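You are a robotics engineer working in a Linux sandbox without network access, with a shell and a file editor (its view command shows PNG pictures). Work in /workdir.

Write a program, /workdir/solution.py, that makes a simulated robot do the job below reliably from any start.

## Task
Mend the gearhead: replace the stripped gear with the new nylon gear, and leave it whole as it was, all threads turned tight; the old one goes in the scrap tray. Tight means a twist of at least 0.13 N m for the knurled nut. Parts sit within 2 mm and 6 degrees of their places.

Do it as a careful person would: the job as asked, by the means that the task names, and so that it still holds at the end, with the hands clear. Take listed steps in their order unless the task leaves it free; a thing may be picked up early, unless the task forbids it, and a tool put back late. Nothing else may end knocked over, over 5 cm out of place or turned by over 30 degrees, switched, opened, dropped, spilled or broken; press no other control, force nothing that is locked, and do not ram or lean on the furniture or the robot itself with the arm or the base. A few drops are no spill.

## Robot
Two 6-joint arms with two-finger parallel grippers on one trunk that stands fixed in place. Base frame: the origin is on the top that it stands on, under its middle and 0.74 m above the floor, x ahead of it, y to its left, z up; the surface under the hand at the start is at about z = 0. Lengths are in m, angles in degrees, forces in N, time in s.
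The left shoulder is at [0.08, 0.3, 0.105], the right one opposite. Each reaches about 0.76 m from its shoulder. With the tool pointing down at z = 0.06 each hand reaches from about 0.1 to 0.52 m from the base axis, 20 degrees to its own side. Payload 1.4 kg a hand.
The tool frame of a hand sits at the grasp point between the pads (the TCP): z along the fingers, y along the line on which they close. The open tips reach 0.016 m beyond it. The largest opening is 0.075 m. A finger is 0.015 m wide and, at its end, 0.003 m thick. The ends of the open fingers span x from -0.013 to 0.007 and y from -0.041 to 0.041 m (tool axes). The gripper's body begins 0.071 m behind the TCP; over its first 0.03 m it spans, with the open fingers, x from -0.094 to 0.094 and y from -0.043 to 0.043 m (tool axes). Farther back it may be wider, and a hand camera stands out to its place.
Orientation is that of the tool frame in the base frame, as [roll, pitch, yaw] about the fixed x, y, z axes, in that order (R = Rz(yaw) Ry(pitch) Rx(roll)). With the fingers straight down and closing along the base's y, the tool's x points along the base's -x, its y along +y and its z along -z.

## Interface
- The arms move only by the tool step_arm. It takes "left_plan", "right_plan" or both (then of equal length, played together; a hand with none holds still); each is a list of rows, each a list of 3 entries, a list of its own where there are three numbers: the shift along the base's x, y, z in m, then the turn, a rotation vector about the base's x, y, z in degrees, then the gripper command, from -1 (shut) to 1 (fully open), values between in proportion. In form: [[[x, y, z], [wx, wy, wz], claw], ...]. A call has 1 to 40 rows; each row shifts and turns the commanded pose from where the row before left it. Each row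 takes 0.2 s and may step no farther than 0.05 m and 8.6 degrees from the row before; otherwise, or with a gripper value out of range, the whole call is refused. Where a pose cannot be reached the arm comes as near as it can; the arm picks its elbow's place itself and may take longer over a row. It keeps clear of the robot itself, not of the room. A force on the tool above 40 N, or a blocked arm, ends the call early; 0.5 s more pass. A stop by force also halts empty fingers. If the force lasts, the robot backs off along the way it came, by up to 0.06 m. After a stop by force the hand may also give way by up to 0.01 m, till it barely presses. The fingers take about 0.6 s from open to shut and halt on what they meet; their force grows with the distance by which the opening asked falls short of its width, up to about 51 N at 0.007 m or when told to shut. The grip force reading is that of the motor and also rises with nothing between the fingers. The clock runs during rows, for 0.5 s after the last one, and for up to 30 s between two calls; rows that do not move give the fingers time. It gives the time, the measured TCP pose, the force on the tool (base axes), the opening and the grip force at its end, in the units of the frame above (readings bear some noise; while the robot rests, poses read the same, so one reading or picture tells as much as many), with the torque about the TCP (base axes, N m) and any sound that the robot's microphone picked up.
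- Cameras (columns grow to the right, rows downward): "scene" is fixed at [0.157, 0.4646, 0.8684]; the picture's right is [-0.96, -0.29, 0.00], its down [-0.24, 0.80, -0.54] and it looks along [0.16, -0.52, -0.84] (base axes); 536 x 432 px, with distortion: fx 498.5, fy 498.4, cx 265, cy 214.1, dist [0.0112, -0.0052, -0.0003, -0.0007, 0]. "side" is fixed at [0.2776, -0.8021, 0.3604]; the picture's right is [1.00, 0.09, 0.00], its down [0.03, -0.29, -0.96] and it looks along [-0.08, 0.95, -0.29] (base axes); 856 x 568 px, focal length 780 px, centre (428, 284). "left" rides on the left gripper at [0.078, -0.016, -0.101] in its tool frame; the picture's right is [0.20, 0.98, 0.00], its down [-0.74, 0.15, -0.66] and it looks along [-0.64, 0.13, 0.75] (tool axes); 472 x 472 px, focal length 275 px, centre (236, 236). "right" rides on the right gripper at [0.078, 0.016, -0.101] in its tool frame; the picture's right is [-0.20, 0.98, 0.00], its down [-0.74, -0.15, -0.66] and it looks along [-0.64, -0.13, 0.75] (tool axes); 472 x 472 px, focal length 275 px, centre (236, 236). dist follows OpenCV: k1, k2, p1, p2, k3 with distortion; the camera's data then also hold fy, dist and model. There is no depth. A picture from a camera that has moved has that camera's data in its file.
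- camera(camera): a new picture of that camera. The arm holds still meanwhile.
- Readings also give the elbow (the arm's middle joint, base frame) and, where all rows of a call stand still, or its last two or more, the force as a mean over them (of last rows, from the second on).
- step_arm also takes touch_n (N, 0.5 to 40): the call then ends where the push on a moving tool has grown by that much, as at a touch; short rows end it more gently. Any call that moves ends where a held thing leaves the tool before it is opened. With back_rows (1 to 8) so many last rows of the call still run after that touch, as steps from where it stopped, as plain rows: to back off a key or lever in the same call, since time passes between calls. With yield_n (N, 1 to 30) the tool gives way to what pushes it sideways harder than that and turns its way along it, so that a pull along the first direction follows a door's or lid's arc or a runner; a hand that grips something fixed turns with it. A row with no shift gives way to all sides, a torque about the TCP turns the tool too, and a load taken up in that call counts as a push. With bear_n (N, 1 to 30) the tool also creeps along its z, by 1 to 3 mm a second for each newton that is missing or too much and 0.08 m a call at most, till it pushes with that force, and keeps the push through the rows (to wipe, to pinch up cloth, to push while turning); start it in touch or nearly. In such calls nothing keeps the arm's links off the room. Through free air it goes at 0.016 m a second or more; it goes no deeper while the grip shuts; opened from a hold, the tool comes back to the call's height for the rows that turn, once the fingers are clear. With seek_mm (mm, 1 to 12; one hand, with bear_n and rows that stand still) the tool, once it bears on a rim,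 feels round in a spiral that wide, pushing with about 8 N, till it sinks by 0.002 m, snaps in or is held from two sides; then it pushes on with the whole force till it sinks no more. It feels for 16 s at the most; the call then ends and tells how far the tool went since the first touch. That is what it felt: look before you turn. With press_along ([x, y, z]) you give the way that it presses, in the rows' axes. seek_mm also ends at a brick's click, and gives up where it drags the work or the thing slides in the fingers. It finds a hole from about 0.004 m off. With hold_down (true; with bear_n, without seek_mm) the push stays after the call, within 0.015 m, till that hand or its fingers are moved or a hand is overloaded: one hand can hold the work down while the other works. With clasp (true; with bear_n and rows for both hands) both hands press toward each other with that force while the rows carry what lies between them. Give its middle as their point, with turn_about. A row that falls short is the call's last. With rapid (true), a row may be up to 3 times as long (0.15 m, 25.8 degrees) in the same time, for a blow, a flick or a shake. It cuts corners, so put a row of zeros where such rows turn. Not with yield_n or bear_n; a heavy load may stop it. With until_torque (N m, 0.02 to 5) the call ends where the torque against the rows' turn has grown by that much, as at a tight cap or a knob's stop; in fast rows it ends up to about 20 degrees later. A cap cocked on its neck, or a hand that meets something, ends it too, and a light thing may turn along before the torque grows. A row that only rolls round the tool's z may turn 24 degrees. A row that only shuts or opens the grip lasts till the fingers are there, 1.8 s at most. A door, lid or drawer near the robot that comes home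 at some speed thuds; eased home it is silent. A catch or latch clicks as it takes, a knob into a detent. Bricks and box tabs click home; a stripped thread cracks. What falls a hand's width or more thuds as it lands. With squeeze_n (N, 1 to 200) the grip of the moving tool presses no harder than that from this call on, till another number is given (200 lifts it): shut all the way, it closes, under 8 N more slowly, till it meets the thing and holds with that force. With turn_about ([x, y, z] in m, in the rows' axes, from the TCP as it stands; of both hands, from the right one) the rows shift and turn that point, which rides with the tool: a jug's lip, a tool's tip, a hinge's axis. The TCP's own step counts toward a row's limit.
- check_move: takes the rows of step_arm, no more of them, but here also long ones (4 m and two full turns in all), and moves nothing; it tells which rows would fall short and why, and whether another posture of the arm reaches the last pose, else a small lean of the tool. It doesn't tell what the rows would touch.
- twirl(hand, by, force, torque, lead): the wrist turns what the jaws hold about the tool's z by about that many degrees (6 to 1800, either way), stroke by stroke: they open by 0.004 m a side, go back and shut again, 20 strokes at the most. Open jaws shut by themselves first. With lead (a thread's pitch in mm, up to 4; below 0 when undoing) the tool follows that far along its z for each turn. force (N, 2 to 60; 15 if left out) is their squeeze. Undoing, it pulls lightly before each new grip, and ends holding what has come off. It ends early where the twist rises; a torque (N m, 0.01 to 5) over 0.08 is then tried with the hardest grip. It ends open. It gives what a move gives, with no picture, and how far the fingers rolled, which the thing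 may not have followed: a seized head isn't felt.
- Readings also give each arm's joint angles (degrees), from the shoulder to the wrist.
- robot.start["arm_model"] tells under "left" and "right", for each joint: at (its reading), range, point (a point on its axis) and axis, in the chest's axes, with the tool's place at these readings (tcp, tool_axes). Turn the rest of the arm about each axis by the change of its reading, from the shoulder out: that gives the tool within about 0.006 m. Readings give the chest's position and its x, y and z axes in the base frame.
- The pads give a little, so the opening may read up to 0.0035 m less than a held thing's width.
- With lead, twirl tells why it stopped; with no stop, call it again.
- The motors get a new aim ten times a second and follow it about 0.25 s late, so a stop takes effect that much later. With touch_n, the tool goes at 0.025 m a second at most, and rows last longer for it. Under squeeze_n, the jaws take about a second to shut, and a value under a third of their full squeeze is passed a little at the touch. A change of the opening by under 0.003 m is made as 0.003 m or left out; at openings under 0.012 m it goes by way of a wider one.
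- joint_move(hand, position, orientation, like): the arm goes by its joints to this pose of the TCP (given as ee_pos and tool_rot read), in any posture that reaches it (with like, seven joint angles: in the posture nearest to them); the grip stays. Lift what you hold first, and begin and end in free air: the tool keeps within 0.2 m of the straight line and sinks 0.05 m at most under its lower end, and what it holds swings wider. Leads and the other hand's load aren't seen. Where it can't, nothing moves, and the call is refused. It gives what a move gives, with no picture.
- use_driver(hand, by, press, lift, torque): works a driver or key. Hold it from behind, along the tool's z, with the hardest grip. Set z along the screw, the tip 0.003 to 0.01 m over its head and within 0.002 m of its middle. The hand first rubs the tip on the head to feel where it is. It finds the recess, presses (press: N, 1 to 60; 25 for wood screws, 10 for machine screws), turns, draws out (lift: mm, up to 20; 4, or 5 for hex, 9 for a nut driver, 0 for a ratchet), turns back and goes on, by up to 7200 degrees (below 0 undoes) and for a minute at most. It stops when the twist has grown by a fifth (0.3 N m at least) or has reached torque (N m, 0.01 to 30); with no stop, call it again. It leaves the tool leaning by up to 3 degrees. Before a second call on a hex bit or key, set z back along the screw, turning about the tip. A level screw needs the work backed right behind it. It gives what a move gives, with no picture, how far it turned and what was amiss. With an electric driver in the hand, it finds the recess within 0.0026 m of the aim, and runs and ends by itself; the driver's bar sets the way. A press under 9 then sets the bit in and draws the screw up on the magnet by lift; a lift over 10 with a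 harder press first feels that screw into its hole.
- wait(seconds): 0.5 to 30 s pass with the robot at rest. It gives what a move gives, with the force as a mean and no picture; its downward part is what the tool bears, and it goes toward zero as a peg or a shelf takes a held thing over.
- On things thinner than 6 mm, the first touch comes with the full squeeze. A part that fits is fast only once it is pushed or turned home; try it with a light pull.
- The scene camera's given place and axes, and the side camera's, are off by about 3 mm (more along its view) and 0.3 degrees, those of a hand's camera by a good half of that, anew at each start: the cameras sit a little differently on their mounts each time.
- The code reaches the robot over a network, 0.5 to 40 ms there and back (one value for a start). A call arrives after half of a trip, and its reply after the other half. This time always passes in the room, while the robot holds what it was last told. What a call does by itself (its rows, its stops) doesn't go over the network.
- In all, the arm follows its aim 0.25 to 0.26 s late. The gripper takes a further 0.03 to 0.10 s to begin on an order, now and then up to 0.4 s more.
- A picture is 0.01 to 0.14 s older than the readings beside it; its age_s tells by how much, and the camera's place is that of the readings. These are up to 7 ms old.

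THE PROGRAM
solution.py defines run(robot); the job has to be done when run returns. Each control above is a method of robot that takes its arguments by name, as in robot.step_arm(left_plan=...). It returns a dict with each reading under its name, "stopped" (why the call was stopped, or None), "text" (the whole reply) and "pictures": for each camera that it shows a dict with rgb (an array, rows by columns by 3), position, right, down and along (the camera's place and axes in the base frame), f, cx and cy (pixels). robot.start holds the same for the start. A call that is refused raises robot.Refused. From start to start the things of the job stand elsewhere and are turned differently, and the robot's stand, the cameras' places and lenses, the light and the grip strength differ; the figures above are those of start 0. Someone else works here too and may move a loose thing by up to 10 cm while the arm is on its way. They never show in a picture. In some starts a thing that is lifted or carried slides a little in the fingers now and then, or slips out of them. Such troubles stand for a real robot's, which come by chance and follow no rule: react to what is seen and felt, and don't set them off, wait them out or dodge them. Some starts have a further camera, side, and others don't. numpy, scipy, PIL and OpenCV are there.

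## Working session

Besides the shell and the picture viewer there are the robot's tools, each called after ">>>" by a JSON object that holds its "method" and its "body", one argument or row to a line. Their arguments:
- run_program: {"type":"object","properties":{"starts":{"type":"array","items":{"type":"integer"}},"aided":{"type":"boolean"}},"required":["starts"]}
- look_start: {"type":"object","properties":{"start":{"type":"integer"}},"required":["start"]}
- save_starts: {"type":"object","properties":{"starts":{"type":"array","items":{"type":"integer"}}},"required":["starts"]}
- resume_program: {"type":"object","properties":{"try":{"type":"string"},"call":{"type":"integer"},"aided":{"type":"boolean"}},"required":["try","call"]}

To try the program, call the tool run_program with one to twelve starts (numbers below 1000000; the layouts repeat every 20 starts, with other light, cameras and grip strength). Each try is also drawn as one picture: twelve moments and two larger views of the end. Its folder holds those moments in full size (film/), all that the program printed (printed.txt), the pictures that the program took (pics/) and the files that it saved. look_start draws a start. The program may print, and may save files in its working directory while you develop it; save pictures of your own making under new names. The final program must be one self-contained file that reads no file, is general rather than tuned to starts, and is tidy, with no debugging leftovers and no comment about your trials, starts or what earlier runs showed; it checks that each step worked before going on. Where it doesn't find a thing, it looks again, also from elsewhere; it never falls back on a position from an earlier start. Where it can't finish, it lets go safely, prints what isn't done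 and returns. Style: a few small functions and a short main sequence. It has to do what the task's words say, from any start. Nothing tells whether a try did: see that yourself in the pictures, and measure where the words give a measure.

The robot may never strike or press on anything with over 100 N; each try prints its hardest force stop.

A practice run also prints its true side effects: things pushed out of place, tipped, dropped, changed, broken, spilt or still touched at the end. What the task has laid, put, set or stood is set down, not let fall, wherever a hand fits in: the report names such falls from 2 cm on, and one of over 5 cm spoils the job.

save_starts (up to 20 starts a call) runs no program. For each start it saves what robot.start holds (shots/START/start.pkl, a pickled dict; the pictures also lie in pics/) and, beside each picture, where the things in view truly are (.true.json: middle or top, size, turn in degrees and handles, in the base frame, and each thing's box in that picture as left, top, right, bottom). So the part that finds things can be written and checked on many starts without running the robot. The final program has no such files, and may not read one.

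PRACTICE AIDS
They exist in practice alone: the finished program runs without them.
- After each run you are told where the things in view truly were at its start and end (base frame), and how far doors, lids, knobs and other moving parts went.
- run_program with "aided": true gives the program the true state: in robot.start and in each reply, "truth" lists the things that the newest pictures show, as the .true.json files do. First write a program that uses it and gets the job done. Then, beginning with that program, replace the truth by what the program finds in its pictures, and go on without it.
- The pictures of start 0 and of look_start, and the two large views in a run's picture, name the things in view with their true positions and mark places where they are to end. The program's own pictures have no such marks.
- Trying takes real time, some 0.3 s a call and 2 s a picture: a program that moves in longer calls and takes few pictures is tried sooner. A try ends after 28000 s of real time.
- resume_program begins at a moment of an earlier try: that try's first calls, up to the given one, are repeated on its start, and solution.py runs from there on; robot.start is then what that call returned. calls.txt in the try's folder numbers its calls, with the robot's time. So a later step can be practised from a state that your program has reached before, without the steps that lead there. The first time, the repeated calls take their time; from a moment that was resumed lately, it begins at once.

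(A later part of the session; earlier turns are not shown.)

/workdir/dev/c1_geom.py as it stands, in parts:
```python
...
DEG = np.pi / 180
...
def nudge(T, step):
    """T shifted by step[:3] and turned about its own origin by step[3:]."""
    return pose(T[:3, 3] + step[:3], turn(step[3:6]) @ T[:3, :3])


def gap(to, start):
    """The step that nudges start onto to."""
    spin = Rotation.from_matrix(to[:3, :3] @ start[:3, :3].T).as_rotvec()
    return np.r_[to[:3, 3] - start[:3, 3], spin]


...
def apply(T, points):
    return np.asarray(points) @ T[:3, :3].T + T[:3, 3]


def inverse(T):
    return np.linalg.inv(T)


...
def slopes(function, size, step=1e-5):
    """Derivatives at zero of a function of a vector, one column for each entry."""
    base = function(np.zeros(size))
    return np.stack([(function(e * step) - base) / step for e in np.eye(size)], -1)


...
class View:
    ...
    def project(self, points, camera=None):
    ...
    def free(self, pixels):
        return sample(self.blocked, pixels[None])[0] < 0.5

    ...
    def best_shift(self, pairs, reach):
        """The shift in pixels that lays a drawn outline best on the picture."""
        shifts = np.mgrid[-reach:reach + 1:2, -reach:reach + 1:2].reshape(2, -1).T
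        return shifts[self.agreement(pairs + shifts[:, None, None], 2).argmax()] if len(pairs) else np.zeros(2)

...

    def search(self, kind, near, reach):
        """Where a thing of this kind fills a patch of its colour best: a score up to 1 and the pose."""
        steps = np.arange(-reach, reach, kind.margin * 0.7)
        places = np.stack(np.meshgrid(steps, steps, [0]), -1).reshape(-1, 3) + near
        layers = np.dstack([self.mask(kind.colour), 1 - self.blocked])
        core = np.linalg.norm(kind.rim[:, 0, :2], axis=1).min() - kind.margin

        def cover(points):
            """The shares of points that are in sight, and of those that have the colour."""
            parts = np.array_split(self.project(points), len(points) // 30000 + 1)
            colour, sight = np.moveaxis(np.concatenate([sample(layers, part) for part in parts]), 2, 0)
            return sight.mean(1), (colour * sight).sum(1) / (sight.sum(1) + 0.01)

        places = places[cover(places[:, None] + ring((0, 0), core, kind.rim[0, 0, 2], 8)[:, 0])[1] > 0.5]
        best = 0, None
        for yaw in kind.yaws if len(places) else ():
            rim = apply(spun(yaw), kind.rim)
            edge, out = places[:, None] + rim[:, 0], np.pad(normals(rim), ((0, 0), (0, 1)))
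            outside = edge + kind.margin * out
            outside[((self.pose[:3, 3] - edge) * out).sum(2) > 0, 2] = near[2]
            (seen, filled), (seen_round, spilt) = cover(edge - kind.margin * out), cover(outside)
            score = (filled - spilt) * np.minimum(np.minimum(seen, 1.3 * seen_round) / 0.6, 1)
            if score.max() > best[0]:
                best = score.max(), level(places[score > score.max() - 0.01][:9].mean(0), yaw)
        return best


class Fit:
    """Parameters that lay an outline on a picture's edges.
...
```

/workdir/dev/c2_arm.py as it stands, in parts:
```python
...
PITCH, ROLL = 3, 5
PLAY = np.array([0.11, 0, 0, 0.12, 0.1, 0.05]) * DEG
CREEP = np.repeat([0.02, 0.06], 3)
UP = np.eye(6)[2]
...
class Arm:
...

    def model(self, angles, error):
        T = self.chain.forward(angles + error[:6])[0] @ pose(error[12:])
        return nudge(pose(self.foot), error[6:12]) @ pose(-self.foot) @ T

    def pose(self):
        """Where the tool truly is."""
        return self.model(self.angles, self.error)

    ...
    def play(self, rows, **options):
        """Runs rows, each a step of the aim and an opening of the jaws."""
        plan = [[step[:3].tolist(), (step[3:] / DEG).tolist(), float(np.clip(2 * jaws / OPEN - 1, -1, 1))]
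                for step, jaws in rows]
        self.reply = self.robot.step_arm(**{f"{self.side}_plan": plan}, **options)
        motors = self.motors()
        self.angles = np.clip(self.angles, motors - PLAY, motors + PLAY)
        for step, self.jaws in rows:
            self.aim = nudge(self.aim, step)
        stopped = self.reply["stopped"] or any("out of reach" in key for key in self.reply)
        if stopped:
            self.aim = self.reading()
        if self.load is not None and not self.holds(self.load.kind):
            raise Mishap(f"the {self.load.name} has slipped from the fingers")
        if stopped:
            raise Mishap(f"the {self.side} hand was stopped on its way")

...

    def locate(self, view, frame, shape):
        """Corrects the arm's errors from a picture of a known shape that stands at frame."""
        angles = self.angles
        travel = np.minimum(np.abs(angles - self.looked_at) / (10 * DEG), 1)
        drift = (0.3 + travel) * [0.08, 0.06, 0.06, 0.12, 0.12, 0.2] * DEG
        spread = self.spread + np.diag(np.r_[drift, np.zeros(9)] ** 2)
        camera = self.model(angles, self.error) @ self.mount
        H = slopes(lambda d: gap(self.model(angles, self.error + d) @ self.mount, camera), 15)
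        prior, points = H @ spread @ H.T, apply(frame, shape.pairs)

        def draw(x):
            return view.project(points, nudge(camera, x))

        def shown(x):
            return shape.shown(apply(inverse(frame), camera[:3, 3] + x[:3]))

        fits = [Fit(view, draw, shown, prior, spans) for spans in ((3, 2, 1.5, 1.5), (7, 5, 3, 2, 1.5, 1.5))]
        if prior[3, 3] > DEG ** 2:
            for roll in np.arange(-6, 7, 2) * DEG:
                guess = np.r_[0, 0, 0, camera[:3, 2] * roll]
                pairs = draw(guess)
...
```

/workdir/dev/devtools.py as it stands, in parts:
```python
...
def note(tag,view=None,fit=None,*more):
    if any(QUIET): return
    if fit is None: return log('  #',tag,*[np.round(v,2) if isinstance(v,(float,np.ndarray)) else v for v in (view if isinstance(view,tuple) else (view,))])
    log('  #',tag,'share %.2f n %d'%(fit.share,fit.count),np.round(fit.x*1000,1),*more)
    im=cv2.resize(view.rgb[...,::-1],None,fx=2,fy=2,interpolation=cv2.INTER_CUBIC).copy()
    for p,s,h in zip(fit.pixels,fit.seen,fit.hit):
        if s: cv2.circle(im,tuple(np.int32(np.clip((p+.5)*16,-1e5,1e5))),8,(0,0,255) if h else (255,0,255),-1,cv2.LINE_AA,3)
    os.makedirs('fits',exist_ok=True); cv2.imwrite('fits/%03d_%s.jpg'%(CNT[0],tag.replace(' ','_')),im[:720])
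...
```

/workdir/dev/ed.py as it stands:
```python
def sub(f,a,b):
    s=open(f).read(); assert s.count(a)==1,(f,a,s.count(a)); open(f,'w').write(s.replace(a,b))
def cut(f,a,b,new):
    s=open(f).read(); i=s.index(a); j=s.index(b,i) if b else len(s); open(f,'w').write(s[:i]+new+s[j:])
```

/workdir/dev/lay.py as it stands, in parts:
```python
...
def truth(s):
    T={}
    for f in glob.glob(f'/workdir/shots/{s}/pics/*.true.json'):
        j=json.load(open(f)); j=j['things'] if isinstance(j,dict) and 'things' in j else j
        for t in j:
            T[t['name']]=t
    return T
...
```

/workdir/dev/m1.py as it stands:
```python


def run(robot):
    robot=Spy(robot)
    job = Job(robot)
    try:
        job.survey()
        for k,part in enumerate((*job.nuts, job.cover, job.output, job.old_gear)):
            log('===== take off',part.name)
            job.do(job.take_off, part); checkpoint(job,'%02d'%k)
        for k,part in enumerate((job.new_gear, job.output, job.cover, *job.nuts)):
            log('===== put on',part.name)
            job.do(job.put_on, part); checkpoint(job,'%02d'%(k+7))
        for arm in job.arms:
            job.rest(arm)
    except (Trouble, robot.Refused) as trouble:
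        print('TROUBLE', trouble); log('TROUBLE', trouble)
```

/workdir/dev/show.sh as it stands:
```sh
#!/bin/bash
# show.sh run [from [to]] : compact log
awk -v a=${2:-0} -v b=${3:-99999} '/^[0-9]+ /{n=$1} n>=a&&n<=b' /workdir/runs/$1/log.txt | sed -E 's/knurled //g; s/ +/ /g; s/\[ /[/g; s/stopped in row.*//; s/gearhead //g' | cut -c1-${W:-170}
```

View /workdir/runs/013_start26/film.png

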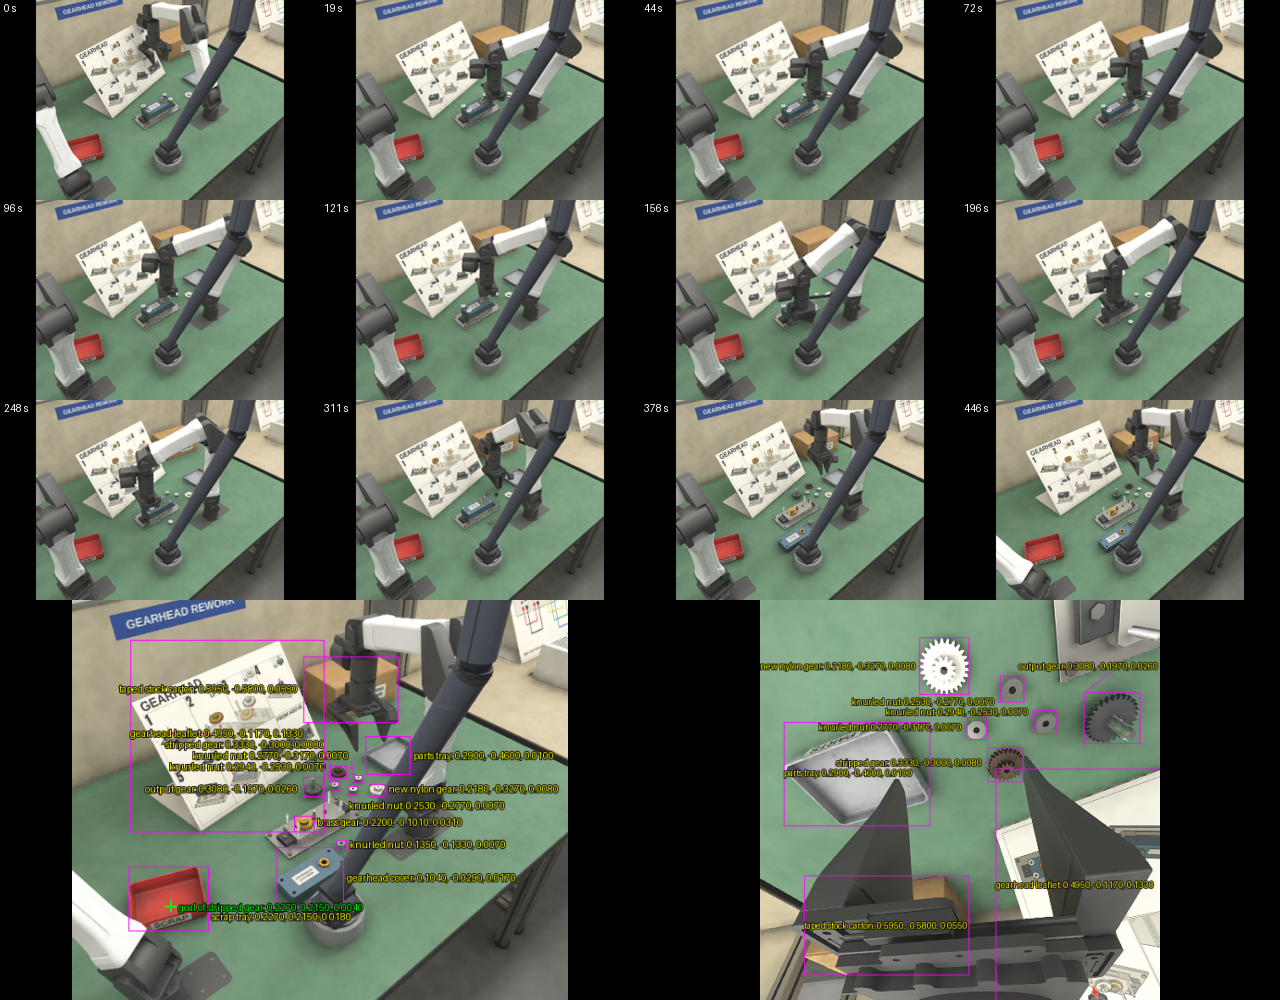

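```bash
cd /workdir/dev; cat fake.py; cat t6.py; ls ../runs/013_start20 ../shots
```

```text
"""kinematic stand-in: checks row limits and reach for all layouts"""
import sys,os,copy,time; sys.path.insert(0,'/workdir/dev')
import numpy as np,cv2,lay,devtools,off
from scipy.spatial.transform import Rotation as Ro
os.makedirs('/tmp/off',exist_ok=True); os.chdir('/tmp/off')
src=open('/workdir/solution.py').read(); ims=[]
for s in map(int,sys.argv[1:]) if sys.argv[1:] else range(20):
    ns={}; exec(compile(src,'/workdir/solution.py','exec'),ns); st=lay.start(s); J={}
    ns['Spy']=lambda r,*a:r; ns['note']=lambda *a:None
    oi=ns['Job'].__init__
    def ini(self,r): oi(self,r); J['job']=self
    ns['Job'].__init__=ini
    def loc(self,*a): self.fixes+=1; return True
    ns['Arm'].locate=loc; ns['Arm'].find_mount=lambda s:True
    def sight(self,arm):
        arm.fixes+=1; self.taken=np.zeros_like(self.bench.bare); R.pics+=1
        return True
    ns['Job'].sight=sight; ns['Job'].spot=lambda s,p:True; ns['Arm'].holds=lambda s,k:True
    ns['checkpoint']=lambda *a:None; ns['log']=lambda *a:None
    osv=ns['Job'].survey
    def sv(self):
        osv(self); T=lay.truth(s)
        for p,n in((self.tray,'scrap tray'),(self.new_gear,'new nylon gear')):
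            if p.pose is None: p.pose=ns['level']([*T[n]['centre'][:2],0],np.radians(T[n]['yaw']))
    ns['Job'].survey=sv
    def pull(self):
        f=sys._getframe(1); return f.f_code.co_name=='undo' and f.f_locals['self'].turned>2060*np.pi/180
    ns['Arm'].pull=pull
    ot=ns['Wrench'].turn
    def tn(self,r): ot(self,r); return max(0,self.turned-2060*np.pi/180)*.065
    ns['Wrench'].turn=tn
    osd=ns['Job'].set_down; leans=[]
    def sd(self,arm,tool,h=0.):
        leans.append('%s:%s%.0f'%(arm.load.name[:3],arm.side[0],arm.lean(tool)*57.3)); osd(self,arm,tool,h)
    ns['Job'].set_down=sd
    ol=ns['Job'].line_up
    def lu(self,arm,seat):
        leans.append('>%s:%s%.0f'%(arm.load.name[:3],arm.side[0],arm.lean(ns['raised'](seat,arm.load.kind.entry+.003)@np.linalg.inv(arm.load.hold))*57.3)); ol(self,arm,seat)
    ns['Job'].line_up=lu
    class R:
        start=st; cur=dict(st); t=0; pics=0; lean=0; track=[]
        class Refused(Exception): pass
        def camera(s,camera): return st
        def step_arm(s,rapid=False,**kw):
            for side in('left','right'):
                pl=kw.get(side+'_plan')
                if pl is None: continue
                assert 1<=len(pl)<=40
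                p=np.array(R.cur[side+'_ee_pos']); M=Ro.from_euler('xyz',R.cur[side+'_tool_rot'],True)
                for d,w,g in pl:
                    k=3 if rapid else 1
                    assert np.linalg.norm(d)<=.05*k and np.linalg.norm(w)<=8.6*k and -1<=g<=1
                    p=p+d; M=Ro.from_rotvec(w,degrees=True)*M; R.t+=.2; R.track.append(p)
                    R.lean=max(R.lean,np.degrees(np.arccos(min(1,-M.as_matrix()[2,2]))))
                R.t+=.5; R.cur=dict(R.cur); R.cur[side+'_ee_pos']=p.tolist(); R.cur[side+'_tool_rot']=M.as_euler('xyz',True).tolist()
                R.cur['stopped']=None; o=(g+1)*.0375
                if o<.005:
                    f=sys._getframe(1); o=.0175
                    while f:
                        if 'cover' in f.f_code.co_name: o=.057
                        f=f.f_back
                R.cur[side+'_opening']=o
            return R.cur
    t=time.time(); print(s,end=' '); ns['run'](R()); job=J['job']
    print('sim %.0f pics %d lean %.0f cpu %.1f'%(R.t,R.pics,R.lean,time.time()-t),*leans)
    H=job.bench.heights(job.hulls()); im=cv2.applyColorMap(np.uint8(np.clip(H/.08,0,1)*255),cv2.COLORMAP_VIRIDIS)
    for c in job.bench.cells(np.array(R.track)): im[c[1],c[0]]=(0,0,255)
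    im=cv2.resize(im[40:260,20:170].transpose(1,0,2)[::-1,::-1],None,fx=1.7,fy=1.7,interpolation=cv2.INTER_NEAREST); cv2.putText(im,str(s),(5,20),0,.7,(0,0,0),2); ims.append(np.pad(im,((0,4),(0,4),(0,0))))
off.tile(ims,'/workdir/pics/z1.png')
src=open('/workdir/dev/t5.py').read().split("if __name__")[0]
src=src.replace("def sim(play,floor,attr,","def sim(play,floor,attr,flex=np.zeros(6),mid=False,")
src=src.replace("for h in hist[side][k:o['k']]: ang=np.clip(ang,h['motors']-play,h['motors']+play)","""for h in hist[side][k:o['k']]:
                    lag=(h['aims'][-1]-h['motors']) if h['aims'][-1] is not None else np.zeros(6)
                    if mid:
                        for q in h['aims'][:-1]:
                            if q is not None: ang=np.clip(ang,q-lag-play-.4*DEG,q-lag+play+.4*DEG)
                    ang=np.clip(ang,h['motors']-play,h['motors']+play)
                    e[:6]+=np.array(flex)*(lag-lag0); lag0=lag""").replace("last=ang; n=0","last=ang; n=0; lag0=np.zeros(6)")
exec(src)
P=np.array([.125,0,0,.09,.08,.06]); F=np.array([.11,0,0,.12,.1,.05])*.7
print('base',sim(P,F,.7)); print('mid',sim(P,F,.7,mid=True))
for j in range(6):
    for c in(-.15,.15): print('flex',j,c,sim(P,F,.7,np.eye(6)[j]*c))
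for j in range(6):
    for c in(-.035,.035):
        if P[j]+c>=0: print('play',j,c,sim(P+np.eye(6)[j]*c,F,.7))
for k in(.5,1.5,2): print('floor',k,sim(P,F*k,.7))
for c0 in(.1,.6): print('c0',c0,sim(P,F,.7,c0=c0))
for k in(.5,2): print('base',k,sim(P,F,.7,base=np.array([0.08, 0.06, 0.06, 0.12, 0.12, 0.2])*k))
../runs/013_start20:
calls.txt
cp00.pkl
cp01.pkl
cp02.pkl
cp03.pkl
cp04.pkl
cp05.pkl
cp06.pkl
cp07.pkl
cp08.pkl
cp09.pkl
cp10.pkl
cp11.pkl
cp12.pkl
cp13.pkl
film
film.png
fits
log.txt
pics
printed.txt
solution.py
trace.pkl

../shots:
0
1
10
11
12
13
14
15
16
17
18
19
2
3
4
5
6
7
8
9
```

```bash
cd /workdir/dev; cat t5.py; cat off.py; cat lay.py; cat ../runs/013_start20/printed.txt | head; python3 - <<'E'
import lay
for s in range(20):
    T=lay.truth(s)
    print(s, *['%s %s y%d'%(n[:9],[round(v*1000) for v in T[n]['centre'][:2]],T[n]['yaw']) for n in ('gearhead cover','new nylon gear','scrap tray','gearhead leaflet','parts tray') if n in T],sep=' | ')
E
```

```text
import sys,pickle,glob; sys.path.insert(0,'/workdir/dev')
import numpy as np
exec(open('/workdir/dev/c1_geom.py').read()+open('/workdir/dev/c2_arm.py').read())
np.set_printoptions(precision=2,suppress=True,linewidth=200)
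D=[pickle.load(open(f,'rb')) for f in sorted(glob.glob('/workdir/dev/data_*.pkl'))]
def sim(play,floor,attr,base=np.array([0.08, 0.06, 0.06, 0.12, 0.12, 0.2]),c0=.3,verbose=False):
    play=np.array(play)*DEG; res=[]
    for out,hist,st in D:
        for side in('left','right'):
            a=object.__new__(Arm); a.chain=Chain(st,side); a.foot=a.chain.points[0]
            e=np.zeros(15); S=np.diag(np.repeat([0.015, 0.035, 0.014, 0.01, 0.0005], 3) ** 2); k=0; ang=hist[side][0]['motors']; last=ang; n=0
            for o in out:
                if o['side']!=side or o['n']<60 or o['share']<.6: continue
                for h in hist[side][k:o['k']]: ang=np.clip(ang,h['motors']-play,h['motors']+play)
                k=o['k']; tr=np.minimum(np.abs(ang-last)/(10*DEG),1)
                S=S+np.diag(np.r_[((c0+tr)*base*DEG)**2+(np.array(floor)*DEG)**2,np.zeros(9)])
                for it in range(3 if n<3 else 1):
                    if it==0: e0=e.copy(); T0=a.model(ang,e)
                    f=lambda d:gap(a.model(ang,e+d)@o['mount'],o['cam'])
                    H=slopes(f,15); K=S@H.T@np.linalg.inv(H@S@H.T+o['cov']); e=e0+K@(-f(np.zeros(15))+H@(e-e0))
                S=S-K@H@S
                # where the camera says the point under the TCP is, against the prediction
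                p=T0[:3,3]-[0,0,.025]; cam0=T0@o['mount']; loc=apply(inverse(cam0),p); q=apply(o['cam'],loc); eye=o['cam'][:3,3]; q=eye+(q-eye)*(p[2]-eye[2])/(q[2]-eye[2])
                if n>4: res.append((norm((q-p)[:2])*1000,tr[:5].max()<.9 and tr[5]<.3,norm(gap(a.model(ang,e),T0)[:2])*1000))
                d=(e-e0)[:6]; new=np.clip(ang+attr*d,o['motors']-play,o['motors']+play); e[:6]-=new-ang; ang=new; last=ang; n+=1
    r=np.array(res); s=r[r[:,1]>0]; b=r[r[:,1]==0]
    return 'small n%d rms %.2f p90 %.2f max %.2f (post %.2f)| big rms %.2f'%(len(s),np.sqrt((s[:,0]**2).mean()),np.percentile(s[:,0],90),s[:,0].max(),np.sqrt((s[:,2]**2).mean()),np.sqrt((b[:,0]**2).mean()))
P=[.11,0,0,.12,.1,.05]
if __name__=='__main__':
  for nm,a in dict(now=(P,[0]*6,0),floor=(P,np.array(P)*.7,0),attr=(P,np.array(P)*.7,.7),attr1=(P,np.array(P)*.7,1),noplay=([0]*6,np.array(P),0),p2=([.13,0,0,.13,.12,.1],np.array(P)*.7,.7),p3=([.09,0,0,.1,.08,.05],np.array(P)*.7,.7),p4=([.11,0,0,.12,.05,.05],np.array(P)*.7,.7),p5=([.11,0,.03,.12,.1,.05],np.array(P)*.7,.7),p6=([.11,0,0,.07,.1,.05],np.array(P)*.7,.7)).items(): print(nm,sim(*a))
"""offline replay of a run: gives the module namespace and all views with their final poses"""
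import sys,os,pickle,numpy as np,cv2
sys.path.insert(0,'/workdir/dev')
import devtools
class Done(BaseException): pass
def replay(run,src=None):
    tr=devtools.load(run); ns={}
    os.makedirs('/tmp/off',exist_ok=True); os.chdir('/tmp/off')
    exec(compile(open(src or '/workdir/runs/%s/solution.py'%run).read(),'sol','exec'),ns)
    views={}; arms={}
    V=ns['View']; old=V.__init__
    def init(s,*a,**k):
        old(s,*a,**k); views[devtools.CNT[0]]=s
    V.__init__=init
    A=ns['Arm']; olda=A.__init__
    def inita(s,*a,**k):
        olda(s,*a,**k); arms[s.side]=s
    A.__init__=inita
    class R:
        start=tr[0][2]
        class Refused(Exception): pass
        def __getattr__(s,n): raise Done()
    S=devtools.Spy
    ns['Spy']=lambda r,rep=None:S(r,(run,len(tr)))
    devtools.CNT[0]=0
    try: ns['run'](R())
    except Done: pass
    V.__init__=old; A.__init__=olda
    os.chdir('/workdir')
    return ns,views,arms,tr
def draw(view,pts,crop,k,out=None,col=(0,0,255)):
    x0,y0,x1,y1=crop
    im=cv2.resize(view.rgb[y0:y1,x0:x1,::-1],None,fx=k,fy=k,interpolation=cv2.INTER_CUBIC).copy()
    if pts is not None:
        for p in view.project(np.reshape(pts,(-1,3))):
            cv2.circle(im,tuple(np.int32(np.clip((p-[x0,y0]+.5)*k*8,-1e5,1e5))),10,col,-1,cv2.LINE_AA,3)
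    if out: cv2.imwrite(out,im)
    return im
def ortho(view,frame,z,box,k=8):
    "top view of the plane at height z; box in mm x0,x1,y0,y1; x to the right, y up"
    x0,x1,y0,y1=box
    X,Y=np.meshgrid(np.arange(x0,x1,1/k),np.arange(y1,y0,-1/k))
    P=np.stack([X,Y,np.full_like(X,z)],-1)/1000@frame[:3,:3].T+frame[:3,3]
    uv=view.project(P).astype(np.float32)
    im=cv2.remap(view.rgb[...,::-1].copy(),uv[...,0],uv[...,1],cv2.INTER_CUBIC)
    for x in range(-(-x0//10)*10,x1,10):
        cv2.line(im,(int((x-x0)*k),0),(int((x-x0)*k),8),(0,0,255)); cv2.putText(im,str(x),(int((x-x0)*k)-8,20),0,.35,(0,0,255))
    for y in range(-(-y0//10)*10,y1,10):
        cv2.line(im,(0,int((y1-y)*k)),(8,int((y1-y)*k)),(0,0,255)); cv2.putText(im,str(y),(10,int((y1-y)*k)+4),0,.35,(0,0,255))
    return im
def tile(ims,out,W=1900):
    rows=[];cur=[];w=0
    for z in ims:
        if cur and w+z.shape[1]>W: rows.append(cur);cur=[];w=0
        cur.append(z);w+=z.shape[1]
    rows.append(cur)
    def cat(r):
        h=max(z.shape[0] for z in r); return np.hstack([np.pad(z,((0,h-z.shape[0]),(0,0),(0,0))) for z in r])
    rows=[cat(r) for r in rows]; w=max(r.shape[1] for r in rows)
    cv2.imwrite(out,np.vstack([np.pad(r,((0,0),(0,w-r.shape[1]),(0,0))) for r in rows]))
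import pickle,json,glob,numpy as np
def truth(s):
    T={}
    for f in glob.glob(f'/workdir/shots/{s}/pics/*.true.json'):
        j=json.load(open(f)); j=j['things'] if isinstance(j,dict) and 'things' in j else j
        for t in j:
            T[t['name']]=t
    return T
def start(s): return pickle.load(open(f'/workdir/shots/{s}/start.pkl','rb'))
if __name__=='__main__':
    for s in range(20):
        T=truth(s); g=np.array(T['gearhead cover']['centre'][:2]); n=np.array(T['new nylon gear']['centre'][:2]); t=np.array(T['scrap tray']['centre'][:2]); l=T['gearhead leaflet']
        rr=lambda p:'%.2f/%.2f'%(np.hypot(*(p-[.06,.3])),np.hypot(*(p-[.06,-.3])))
        print(s,'G',g,rr(g),'new',n,'rel',((n-g)*1000).round(),rr(n),'tray',t,int(T['scrap tray']['yaw']),rr(t),'leaf',np.round(np.array(l['centre'][:2])-g,2),int(l['yaw']))
0 | gearhead  [320, -80] y-90 | new nylon [258, -239] y-179 | scrap tra [481, 233] y-128 | gearhead  [548, -90] y-102 | parts tra [390, -410] y-90
1 | gearhead  [270, -80] y-90 | new nylon [372, 7] y-176 | scrap tra [209, 162] y-56 | gearhead  [578, -12] y-77 | parts tra [340, -410] y-90
2 | gearhead  [320, -30] y-90 | new nylon [277, -213] y15 | scrap tra [337, 300] y-68 | gearhead  [627, -24] y-75 | parts tra [390, -360] y-90
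3 | gearhead  [220, -130] y-90 | new nylon [300, -220] y-164 | scrap tra [245, 64] y-121 | gearhead  [512, -17] y-78 | parts tra [290, -460] y-90
4 | gearhead  [270, 20] y-90 | new nylon [93, 2] y99 | scrap tra [380, 342] y-61 | gearhead  [573, -16] y-79 | parts tra [340, -310] y-90
5 | gearhead  [320, -130] y-90 | new nylon [301, -271] y-166 | scrap tra [426, 135] y-74 | gearhead  [563, -184] y-93 | parts tra [390, -460] y-90
6 | gearhead  [220, -130] y-90 | new nylon [218, -327] y-65 | scrap tra [227, 215] y-109 | gearhead  [467, -133] y-74 | parts tra [290, -460] y-90
7 | gearhead  [320, -80] y-90 | new nylon [152, -100] y56 | scrap tra [428, 192] y-107 | gearhead  [647, -122] y-86 | parts tra [390, -410] y-90
8 | gearhead  [320, -80] y-90 | new nylon [329, -218] y-51 | scrap tra [284, 259] y-63 | gearhead  [583, -34] y-80 | parts tra [390, -410] y-90
9 | gearhead  [320, -80] y-90 | new nylon [194, -77] y61 | scrap tra [272, 265] y-94 | gearhead  [569, -93] y-101 | parts tra [390, -410] y-90
10 | gearhead  [270, 20] y-90 | new nylon [106, -13] y-119 | scrap tra [248, 260] y-101 | gearhead  [531, 130] y-86 | parts tra [340, -310] y-90
11 | gearhead  [220, -130] y-90 | new nylon [237, -266] y138 | scrap tra [278, 99] y-105 | gearhead  [532, -149] y-100 | parts tra [290, -460] y-90
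12 | gearhead  [320, -30] y-90 | new nylon [286, -212] y52 | scrap tra [308, 207] y-91 | gearhead  [624, -72] y-85 | parts tra [390, -360] y-90
13 | gearhead  [270, -130] y-90 | new nylon [255, -1] y113 | scrap tra [252, 145] y-71 | gearhead  [529, -3] y-77 | parts tra [340, -460] y-90
14 | gearhead  [270, -130] y-90 | new nylon [170, -179] y-168 | scrap tra [287, 218] y-115 | gearhead  [532, -102] y-104 | parts tra [340, -460] y-90
15 | gearhead  [320, -30] y-90 | new nylon [406, -10] y-64 | scrap tra [411, 149] y-77 | gearhead  [599, 100] y-88 | parts tra [390, -360] y-90
16 | gearhead  [270, -80] y-90 | new nylon [370, -193] y20 | scrap tra [216, 151] y-65 | gearhead  [556, -156] y-87 | parts tra [340, -410] y-90
17 | gearhead  [320, -80] y-90 | new nylon [353, -293] y-92 | scrap tra [351, 131] y-92 | gearhead  [533, -84] y-91 | parts tra [390, -410] y-90
18 | gearhead  [270, 20] y-90 | new nylon [342, -24] y67 | scrap tra [222, 210] y-123 | gearhead  [541, 136] y-87 | parts tra [340, -310] y-90
19 | gearhead  [320, -80] y-90 | new nylon [232, -135] y-122 | scrap tra [372, 208] y-115 | gearhead  [616, -69] y-105 | parts tra [390, -410] y-90
```

```bash
cd /workdir/dev; W=200 ./show.sh 013_start20 300 372
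```

```text
300 step r n1 d[-0.1 0.1 -1.5] w[0.3 0.2 0.1] g0.0 -> t446/1093 [325.1 -116.5 76.6] F [0.0, 1.3, -0.7] Mz -0.03 o8.8 gf52 
 truth: output gear [321, -110, 62] t1 y-97
301 step r n1 d[-0.3 0.6 -1.5] w[0.2 0.1 0.1] g0.0 -> t447/1095 [324.9 -115.8 75.7] F [0.2, 0.6, -1.2] Mz 0.01 o8.8 gf51 
 truth: output gear [321, -110, 61] t1 y-96
302 step r n1 d[-0.2 0.2 -1.5] w[0. -0. -0.1] g0.0 -> t447/1096 [324.5 -115.9 75.3] F [0.2, 0.6, 0.3] Mz -0.02 o8.8 gf52 
303 step r n1 d[-0.1 0.4 -1.5] w[0.1 -0.1 -0.1] g0.0 -> t448/1098 [323.4 -115.2 73.1] F [-2.4, -2.7, -2.5] Mz 0.0 o8.8 gf51 
 truth: output gear [320, -110, 58] t1 y-97
304 step r n1 d[0.2 0.4 -1.5] w[0. -0. -0.] g0.0 -> t449/1099 [323.7 -115.3 73.3] F [-0.2, -0.2, -1.2] Mz 0.03 o8.8 gf51 
 truth: output gear [320, -110, 59] t1 y-97
305 step r n1 d[0.2 0.2 -1.5] w[-0. -0. 0.1] g0.0 -> t450/1101 [323.9 -115.4 72.8] F [-0.7, 0.0, -0.9] Mz 0.01 o8.8 gf52 
 truth: output gear [320, -110, 58] t1 y-97
306 step r n1 d[0.3 0.1 -1.5] w[-0. -0.1 0.1] g0.0 -> t450/1102 [323.7 -115.1 70.8] F [2.9, 2.5, -0.1] Mz 0.03 o8.8 gf51 
 truth: output gear [320, -110, 56] t1 y-97
307 step r n1 d[0.2 0.1 -3. ] w[-0.1 0. 0. ] g0.0 -> t451/1103 [323.9 -115.8 67.4] F [0.6, -0.1, -1.3] Mz -0.02 o8.8 gf51 
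 truth: output gear [320, -110, 53] t1 y-97
308 step r n1 d[0.3 0.2 -3. ] w[-0.1 0. 0. ] g0.0 -> t452/1105 [324. -115.5 64.9] F [0.3, 0.8, 0.6] Mz 0.0 o8.8 gf50 
 truth: output gear [320, -110, 51] t1 y-97
309 step r n1 d[0.2 0.1 -3. ] w[-0.1 -0. 0. ] g0.0 -> t453/1106 [324. -115.5 64.8] F [-0.4, -0.7, 1.7] Mz 0.0 o8.8 gf51 
310 step r n1 d[0.2 0.1 -3. ] w[-0.1 -0. 0. ] g0.0 -> t453/1108 [324.2 -115.7 64.8] F [-0.3, 0.9, 4.3] Mz -0.02 o8.8 gf51 
311 step r n1 d[0.2 0.1 -3. ] w[-0.1 -0. 0. ] g0.0 -> t454/1110 [323.6 -115. 64.6] F [-1.6, -0.9, 2.9] Mz 0.04 o8.8 gf51 
312 step r n1 d[0.2 0. -3. ] w[0. 0. 0.] g0.0 -> t455/1112 [323.8 -115.2 64.6] F [0.2, 0.8, 7.8] Mz 0.02 o8.8 gf52 
313 step r n1 d[-0.9 -0.3 8.3] w[0.2 -0. -0.2] g0.0 -> t456/1114 [324.1 -115.8 65. ] F [0.0, 0.3, 1.1] Mz -0.01 o8.8 gf51 
314 camera right
 # hold share 0.79 n 88 [0.3 -0. -0.2 -2. -10.8 27.5] [-0.938 -0.147 40.849] [-0.369 -0.033]
 # locate share 0.68 n 160 [-0.1 -0.1 0. -0.6 -0. -0.2]
 # at [-0.41 -29.99 64.7 ]
 # home [-0.07 1.46 -0.63 0.67 -0.05 0.33]
315 step r n3 d[0.5 -0. 29.9] w[0. 0. -0.] g17.5 -> t457/1118 [326.4 -114. 87.7] F [-0.8, -0.3, -0.9] Mz 0.02 o17.9 gf0 
 truth: output gear [320, -110, 51] t0 y-97
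=== checkpoint 08 after call 315
===== put on cover
316 step r n6 d[-148.3 -61.5 34.2] w[-1.3 0.2 6.6] g75.0 -> t459/1121 [178.6 -175. 126.1] F [1.5, 1.1, -0.6] Mz 0.04 o75.0 gf0 
317 camera right
 # locate share 0.88 n 160 [0.2 0. 0.2 2. -3.8 -3.4]
 # at [-147.95 -87.4 126.15]
 # search cover 0.02 0.99966675
 # cover share 1.00 n 158 [0.3 0.6 0.1 0.1 0. -0.3] [170.629 -153.305 0.143] -0.019436706944864164
318 step r n3 d[-3.1 -2.8 -67.7] w[-0.7 -0.2 -0.1] g71.0 -> t461/1125 [174.7 -177.7 57.5] F [1.1, 0.0, 0.5] Mz 0.03 o71.1 gf0 
319 camera right
 # locate share 0.94 n 77 [-0.1 -0.1 0.1 -0.4 0.1 -0.3]
 # at [-151.75 -90.77 57.5 ]
 # search cover 0.02 0.99966675
 # cover share 1.00 n 158 [0.6 0.4 0.2 -0.1 0.2 -0.4] [170.9 -153.203 0.152] -0.02561450346916007
320 step r n2 d[1.6 0.9 -9.3] w[0.2 0.2 0. ] g71.0 -> t462/1127 [175.8 -177.1 49.3] F [-0.4, 0.4, 0.9] Mz -0.01 o71.1 gf0 
321 step r n2 d[0.7 -0.1 -17. ] w[0.2 0.2 -0. ] g71.0 -> t464/1129 [177.3 -177.1 32.4] F [-1.0, -3.0, -0.6] Mz 0.04 o71.1 gf0 
322 step r n1 d[-0.9 0.1 -3.1] w[0.3 0.1 -0.1] g71.0 -> t464/1131 [176.5 -177. 29.3] F [0.3, 0.3, 0.0] Mz 0.03 o71.1 gf0 
323 step r n2 d[0. 0. 0.] w[0. 0. 0.] g0.0 -> t465/1133 [176.5 -177.2 28.8] F [0.59, -0.07, 1.6] Mz 0.02 o57.8 gf51 
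 truth: cover [171, -153, 17] t0 y-90
324 step r n9 d[148.4 74.1 97. ] w[-0.2 0.4 0.5] g0.0 -> t468/1140 [322.5 -102.3 120.5] F [-2.9, -2.4, -4.0] Mz -0.02 o57.8 gf51 
 truth: cover [318, -77, 109] t0 y-90
325 camera right
 truth: brass gear [320, -50, 31] t0 y-90
 # hold share 1.00 n 125 [0.6 0. -0.7 0.1 5.5 -2.6] [-18.238 0.001 28.366] [-0.171 -0.06 ]
 # locate share 0.79 n 74 [-0.8 1.1 -0.2 1. -0.7 -1.5]
 # at [-2.43 -15.11 120.37]
326 step r n1 d[1.8 -3.2 -26.6] w[0.2 -0.1 0.1] g0.0 -> t469/1143 [323.5 -106.4 93.6] F [3.2, 3.1, -1.0] Mz -0.06 o57.8 gf51 
 truth: cover [319, -83, 81] t1 y-89
327 step r n1 d[1.1 1.2 -2.9] w[0.3 -0.3 -0.3] g0.0 -> t470/1145 [323.7 -105.8 91.9] F [2.1, 1.5, -2.2] Mz 0.01 o57.8 gf52 
 truth: cover [319, -83, 80] t0 y-90
328 step r n1 d[0.9 0.8 -1.6] w[0.2 -0.2 -0.2] g0.0 -> t470/1147 [326.1 -104.2 90.7] F [2.4, 2.1, -0.8] Mz 0.0 o57.8 gf51 
 truth: cover [322, -81, 79] t0 y-90
329 camera right
 # hold share 0.99 n 124 [0.1 0. -0.1 -0.1 1.7 0.2] [-18.107 0.033 28.234] [-0.268 -0.068]
 # locate share 0.75 n 70 [-0.1 0.1 -0. -0. 0.1 0.2]
 # at [0.91 -17.53 90.81]
 # miss [0.97 0.75 38.68 0.08 -0.15 0.15]
330 step r n1 d[-0.7 -0.5 -0.8] w[-0.1 0.1 -0.1] g0.0 -> t471/1150 [325.8 -105.1 88.9] F [0.8, 0.3, -2.4] Mz 0.0 o57.8 gf51 
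 truth: cover [321, -81, 77] t0 y-90
331 step r n1 d[-0.5 0.2 0.5] w[0. -0. -0.] g0.0 -> t472/1152 [325.6 -104.4 89.1] F [1.2, 1.4, -1.9] Mz 0.02 o57.8 gf51 
332 step r n1 d[-0.6 -0. 0.3] w[-0. 0.1 0.2] g0.0 -> t472/1154 [324.9 -105. 88.9] F [-2.1, -1.7, -3.5] Mz -0.02 o57.8 gf51 
333 step r n1 d[-0.6 -0.1 0.6] w[-0. -0. 0.2] g0.0 -> t473/1155 [325.2 -104.6 89. ] F [0.0, 0.1, -2.0] Mz 0.02 o57.8 gf51 
334 camera right
 # hold share 1.00 n 125 [-1.1 0. -0.1 -0.9 1.1 0.3] [-17.972 0.075 28.129] [-0.331 -0.12 ]
 # locate share 0.77 n 72 [0.1 -0. 0. -0.1 -0.1 0.9]
 # at [0.72 -18.12 88.96]
 # miss [0.75 -0. 36.93 -0.04 0.09 -0.19]
335 step r n1 d[-0.5 -0. 0.4] w[0. -0.1 0.1] g0.0 -> t474/1158 [325.1 -103.9 89.8] F [3.6, 2.9, -1.7] Mz 0.0 o57.8 gf51 
 truth: cover [321, -81, 78] t0 y-90
336 step r n1 d[-0.4 -0.3 -0.2] w[-0. 0. 0.1] g0.0 -> t475/1160 [324.8 -104.6 89.1] F [0.6, 0.1, -1.7] Mz 0.0 o57.8 gf51 
 truth: cover [321, -81, 77] t0 y-90
337 camera right
 # hold share 0.99 n 124 [-0.1 0. 0. -0.6 -0.6 -0.1] [-18.03 0.087 28.167] [-0.296 -0.157]
 # locate share 0.69 n 64 [0.2 -0. 0. 0.1 -0.7 0.3]
 # at [0.24 -18.34 89.22]
 # miss [0.25 -0.16 37.14 -0.01 0.1 -0.11]
338 step r n1 d[-0.2 0.1 -1.5] w[0. -0.1 0.1] g0.0 -> t476/1163 [324.1 -105. 87.8] F [2.8, 1.7, -0.8] Mz -0.02 o57.8 gf51 
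 truth: cover [320, -82, 76] t0 y-90
339 step r n1 d[0.2 0.5 -1.5] w[0. -0.1 -0. ] g0.0 -> t476/1164 [324. -104.9 87.5] F [0.6, 0.1, -2.0] Mz 0.0 o57.8 gf51 
340 step r n1 d[0.1 0.4 -1.5] w[0.1 -0.1 -0. ] g0.0 -> t477/1166 [324.2 -105.1 87.4] F [0.5, 0.4, 1.3] Mz 0.0 o57.8 gf51 
341 step r n1 d[0.1 0.4 -1.5] w[0.1 -0.1 -0. ] g0.0 -> t478/1168 [324. -104.9 87.4] F [-0.2, -0.2, -0.1] Mz 0.01 o57.8 gf51 
342 step r n1 d[0.2 0.5 -1.5] w[0. -0.1 0. ] g0.0 -> t479/1169 [324. -104.9 87.4] F [0.7, 0.8, 0.9] Mz 0.01 o57.8 gf51 
343 step r n1 d[0.2 0.5 -1.5] w[0. -0.1 0. ] g0.0 -> t479/1171 [324.3 -105.5 87.5] F [-2.2, -1.3, 0.2] Mz -0.02 o57.8 gf51 
 truth: cover [320, -82, 76] t1 y-90
344 step r n1 d[0.1 0.8 -1.5] w[-0.1 0.2 0.1] g0.0 -> t480/1174 [323.6 -104.8 87.5] F [-1.4, 0.3, 0.8] Mz 0.03 o57.8 gf51 
345 step r n1 d[0.5 0.4 -1.5] w[-0.1 0.2 0. ] g0.0 -> t481/1176 [323.6 -104.8 87.4] F [-0.4, 0.6, 4.0] Mz 0.0 o57.8 gf51 
346 step r n1 d[0.5 0.4 -1.5] w[-0.1 0.2 0. ] g0.0 -> t482/1177 [323.8 -104.7 87.4] F [-0.3, -2.3, 2.1] Mz 0.08 o57.8 gf51 
 truth: cover [320, -82, 76] t0 y-90
347 step r n1 d[-1.2 -2.6 8.1] w[0.1 -0.3 -0. ] g0.0 -> t482/1179 [324.6 -103.6 87.9] F [2.2, 2.7, -1.6] Mz -0.04 o57.8 gf51 
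 truth: cover [321, -81, 76] t1 y-90
348 step r n1 d[-0. -0.6 5.6] w[-0.1 0.5 -0.1] g0.0 -> t483/1181 [325.6 -103. 90.1] F [-0.8, -0.3, -2.0] Mz -0.01 o57.8 gf52 
 truth: cover [322, -80, 78] t0 y-90
349 step r n1 d[-1.3 -1.5 -0.4] w[0.2 0.1 -0.1] g0.0 -> t484/1182 [325.4 -103.9 89. ] F [0.6, 0.2, -1.7] Mz -0.03 o57.8 gf51 
 truth: cover [321, -80, 77] t0 y-90
350 step r n1 d[-0.4 -0.6 0.3] w[0.2 -0.2 -0.1] g0.0 -> t485/1184 [324.3 -105. 88.2] F [3.7, 3.5, -1.0] Mz 0.04 o57.8 gf51 
 truth: cover [320, -81, 76] t0 y-90
351 camera right
 # hold share 0.99 n 125 [-0. 0. -0. -0.5 -0.5 -0. ] [-18.048 0.094 28.165] [-0.27 -0.184]
 # locate share 0.68 n 63 [-0. -0. 0. -0.2 0.3 0.1]
 # at [-0.59 -18.49 88.34]
 # miss [-0.76 -0.29 36.27 0.04 0.42 0.01]
352 step r n1 d[0.4 0.2 0.9] w[-0. -0.3 -0. ] g0.0 -> t486/1188 [324.2 -104.6 89.8] F [4.1, 2.5, -2.2] Mz 0.02 o57.8 gf51 
 truth: cover [320, -81, 78] t0 y-90
353 step r n1 d[0.3 0.4 -0.2] w[-0.1 -0. -0. ] g0.0 -> t486/1189 [323.3 -104.8 88.9] F [-0.8, -0.3, -2.8] Mz -0.01 o57.8 gf51 
 truth: cover [319, -82, 77] t0 y-90
354 step r n1 d[0.5 0.5 0.5] w[-0. -0.2 -0. ] g0.0 -> t487/1191 [323.6 -105.2 89. ] F [0.2, 1.6, -1.9] Mz -0.01 o57.8 gf51 
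355 step r n1 d[0.8 0.7 0.3] w[-0.1 -0.1 -0.1] g0.0 -> t488/1193 [324.2 -104.8 90.9] F [0.3, -1.2, -2.2] Mz -0.01 o57.8 gf51 
 truth: cover [320, -81, 79] t0 y-90
356 camera right
 # hold share 0.99 n 125 [-0.1 -0. 0. 0.1 -0.5 -0.3] [-18.104 0.078 28.2 ] [-0.241 -0.18 ]
 # locate share 0.75 n 70 [-0.1 0.1 -0. 0.1 0.7 -0.1]
 # at [0.03 -17.92 90.83]
 # miss [0.2 0.44 38.8 0.29 -0.07 -0.24]
357 step r n1 d[-0.1 -0.2 -0.9] w[-0.2 0.1 0.2] g0.0 -> t488/1196 [325. -104.3 90.7] F [0.0, 0.5, -2.5] Mz 0.0 o57.8 gf51 
 truth: cover [321, -81, 79] t0 y-90
358 step r n1 d[-0.3 -0.1 -0.8] w[-0.1 0.1 0.2] g0.0 -> t489/1197 [324.9 -104.2 90.7] F [0.9, -0.2, -2.2] Mz 0.0 o57.8 gf50 
359 step r n1 d[-0.4 -0.3 -0.8] w[-0.1 0.1 -0. ] g0.0 -> t490/1199 [324.1 -104.7 89.6] F [-1.4, -2.4, -3.2] Mz 0.0 o57.8 gf51 
 truth: cover [320, -82, 78] t0 y-90
360 step r n1 d[0.3 0.3 0. ] w[0.1 0. -0. ] g0.0 -> t491/1201 [324.1 -104.9 89.7] F [0.8, -0.4, -2.3] Mz -0.05 o57.8 gf51 
361 camera right
 # hold share 0.99 n 125 [0. 0. -0. -0.1 0.4 0.3] [-18.074 0.089 28.182] [-0.265 -0.186]
 # locate share 0.73 n 68 [-0. 0.1 -0. 0.1 0.3 0.3]
 # at [-0.56 -18.61 89.69]
 # miss [-0.54 -0.44 37.56 -0.08 0.02 0.03]
362 step r n1 d[0.4 0.3 -0.1] w[0.1 -0. -0. ] g0.0 -> t492/1204 [324.6 -104.8 89.6] F [1.5, 0.9, -1.4] Mz -0.02 o57.8 gf51 
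 truth: cover [320, -81, 78] t0 y-90
363 step r n1 d[0. 0. -1.5] w[0. -0. -0.] g0.0 -> t492/1206 [324.8 -104.3 88.8] F [1.4, -0.1, -2.3] Mz -0.02 o57.8 gf51 
 truth: cover [320, -81, 77] t0 y-90
364 step r n1 d[-0. 0. -1.5] w[0. 0. -0.] g0.0 -> t493/1208 [323.8 -103.5 87.8] F [1.5, 3.1, -2.0] Mz 0.0 o57.8 gf51 
 truth: cover [320, -81, 76] t0 y-90
365 step r n1 d[0.5 -0.4 -1.5] w[0. 0. -0.1] g0.0 -> t494/1209 [324.4 -103.9 86.4] F [1.6, 1.5, -1.4] Mz 0.03 o57.8 gf51 
 truth: cover [320, -80, 75] t0 y-90
366 step r n1 d[0.4 -0.6 -1.5] w[-0. -0.1 -0.1] g0.0 -> t495/1211 [324.6 -104.7 84.2] F [-0.3, -0.3, -2.2] Mz 0.04 o57.8 gf51 
 truth: cover [320, -81, 73] t0 y-90
367 step r n1 d[0.6 -0.4 -1.5] w[-0. -0.1 -0.1] g0.0 -> t495/1213 [324.8 -104.4 83.7] F [-0.7, -0.7, -1.9] Mz -0.01 o57.8 gf51 
 truth: cover [320, -80, 72] t0 y-90
368 step r n1 d[0.4 -0.5 -1.5] w[-0. -0.1 -0.1] g0.0 -> t496/1215 [325.1 -104.8 80.8] F [2.4, 2.6, -1.6] Mz -0.04 o57.8 gf50 
 truth: cover [320, -81, 69] t0 y-90
369 step r n1 d[-0.1 -0.3 -3. ] w[-0.1 0. 0. ] g0.0 -> t497/1217 [325. -104.7 79.1] F [-0.5, 0.5, -1.8] Mz 0.0 o57.8 gf51 
 truth: cover [320, -81, 67] t0 y-90
370 step r n1 d[-0.1 -0.3 -3. ] w[-0. -0. 0.1] g0.0 -> t498/1218 [325.4 -104.7 76.9] F [-0.8, 0.9, -2.0] Mz -0.04 o57.8 gf50 
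 truth: cover [320, -81, 65] t0 y-90
371 step r n1 d[-0.3 -0.3 -3. ] w[-0. 0. 0.1] g0.0 -> t498/1220 [324.9 -104.8 73.2] F [-0.7, 0.7, -2.6] Mz -0.02 o57.8 gf51 
 truth: cover [320, -81, 62] t0 y-90
372 step r n1 d[-0.1 -0.1 -3. ] w[-0. 0. 0.1] g0.0 -> t499/1222 [325.2 -104.8 70.4] F [0.5, -0.1, -1.5] Mz -0.01 o57.8 gf51 
 truth: cover [320, -81, 59] t0 y-90
```

```bash
cd /workdir/dev; nproc; mkdir -p old/v3; cp c[0-9]_*.py m1.py old/v3/; python3 - <<'E'
from ed import *
# ---- fix 1
sub('c2_arm.py',"PLAY = np.array([0.11, 0, 0, 0.12, 0.1, 0.05]) * DEG\n","PLAY = np.array([0.125, 0, 0, 0.09, 0.08, 0.06]) * DEG\nDRIFT = np.array([0.08, 0.06, 0.06, 0.12, 0.12, 0.2]) * DEG\n")
cut('c2_arm.py',"    def locate(self",None,'''    def locate(self, view, frame, shape):
        """Corrects the arm's errors from a picture of a known shape that stands at frame."""
        def camera(error):
            return self.model(self.angles, error) @ self.mount

        travel = np.minimum(np.abs(self.angles - self.looked_at) / (10 * DEG), 1)
        drift = np.diag(np.r_[((0.3 + travel) * DRIFT) ** 2 + 0.6 * PLAY ** 2, np.zeros(9)])
        H = slopes(lambda d: gap(camera(self.error + d), view.pose), 15)
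        spread, fit = max(((spread, view.register(shape, frame, H @ spread @ H.T))
                           for spread in (self.spread + drift, self.spread + 25 * drift)),
                          key=lambda pair: pair[1].count - 0.0)
        return True
''')
cut('c2_arm.py',"        spread, fit = max(((spread",None,'''        spreads = [self.spread + drift, self.spread + 25 * drift]
        fits = [view.register(shape, frame, H @ spread @ H.T) for spread in spreads]
        jolted = int(fits[1].count > 1.15 * fits[0].count)
        spread, fit = spreads[jolted], fits[jolted]
        note("locate", view, fit, "JOLTED" * jolted, fits[1 - jolted].count)
        if fit.share < 0.55 or fit.count < 40:
            return False
        prior = H @ spread @ H.T
        gain = spread @ H.T @ np.linalg.inv(prior)
        error = self.error + gain @ fit.x
        for _ in range(3):
            error += gain @ gap(nudge(view.pose, fit.x), camera(error))
        # Most of a joint's correction is where it lies within its play.
        angles = self.within_play(self.angles + 0.7 * (error - self.error)[:6])
        error[:6] -= angles - self.angles
        self.error, self.spread = error, spread - gain @ (prior - fit.spread) @ gain.T
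        self.angles = self.looked_at = angles
        self.fixes += 1
        return True
''')
sub('c2_arm.py','''        motors = self.motors()
        self.angles = np.clip(self.angles, motors - PLAY, motors + PLAY)
''','''        self.angles = self.within_play(self.angles)
''')
sub('c2_arm.py','''    def model(self, angles, error):''','''    def within_play(self, angles):
        motors = self.motors()
        return np.clip(angles, motors - PLAY, motors + PLAY)

    def model(self, angles, error):''')
sub('c1_geom.py','''    def search(self, kind, near, reach):''','''    def register(self, shape, frame, spread):
        """The fit of the camera's own pose to a shape that stands at frame."""
        points, axes = apply(frame, shape.pairs), self.pose[:3, :3]

        def draw(x):
            return self.project(points, nudge(self.pose, x))

        def shown(x):
            return shape.shown(apply(inverse(frame), self.pose[:3, 3] + x[:3]))

        fits = [Fit(self, draw, shown, spread, spans) for spans in ((3, 2, 1.5, 1.5), (7, 5, 3, 2, 1.5, 1.5))]
        for roll in np.arange(-6, 7, 2) * DEG if spread[3, 3] > (1.5 * DEG) ** 2 else ():
            guess = np.r_[0, 0, 0, axes[:, 2] * roll]
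            pairs = draw(guess)
            shift = self.best_shift(pairs[shown(guess) & self.free(pairs[:, 0])], 56) / self.focal
            guess[3:] += 0.85 * axes @ [shift[1], -shift[0], 0]
            fits.append(Fit(self, draw, shown, spread, (10, 8, 6, 4, 3, 2, 1.5, 1.5), guess))
        return max(fits, key=lambda fit: fit.count * fit.share)

    def search(self, kind, near, reach):''')
E
grep -n "prior\[3, 3\]" old/v3/c2_arm.py; python3 - <<'E'
import numpy as np
# initial angular prior about x: joints + foot turn
print(np.degrees(np.sqrt(.035**2+.01**2)), np.degrees(np.sqrt(.035**2+.015**2*2+.01**2)))
E
```

```text
2
263:        if prior[3, 3] > DEG ** 2:
2.085597855236134 2.413914097740607
```

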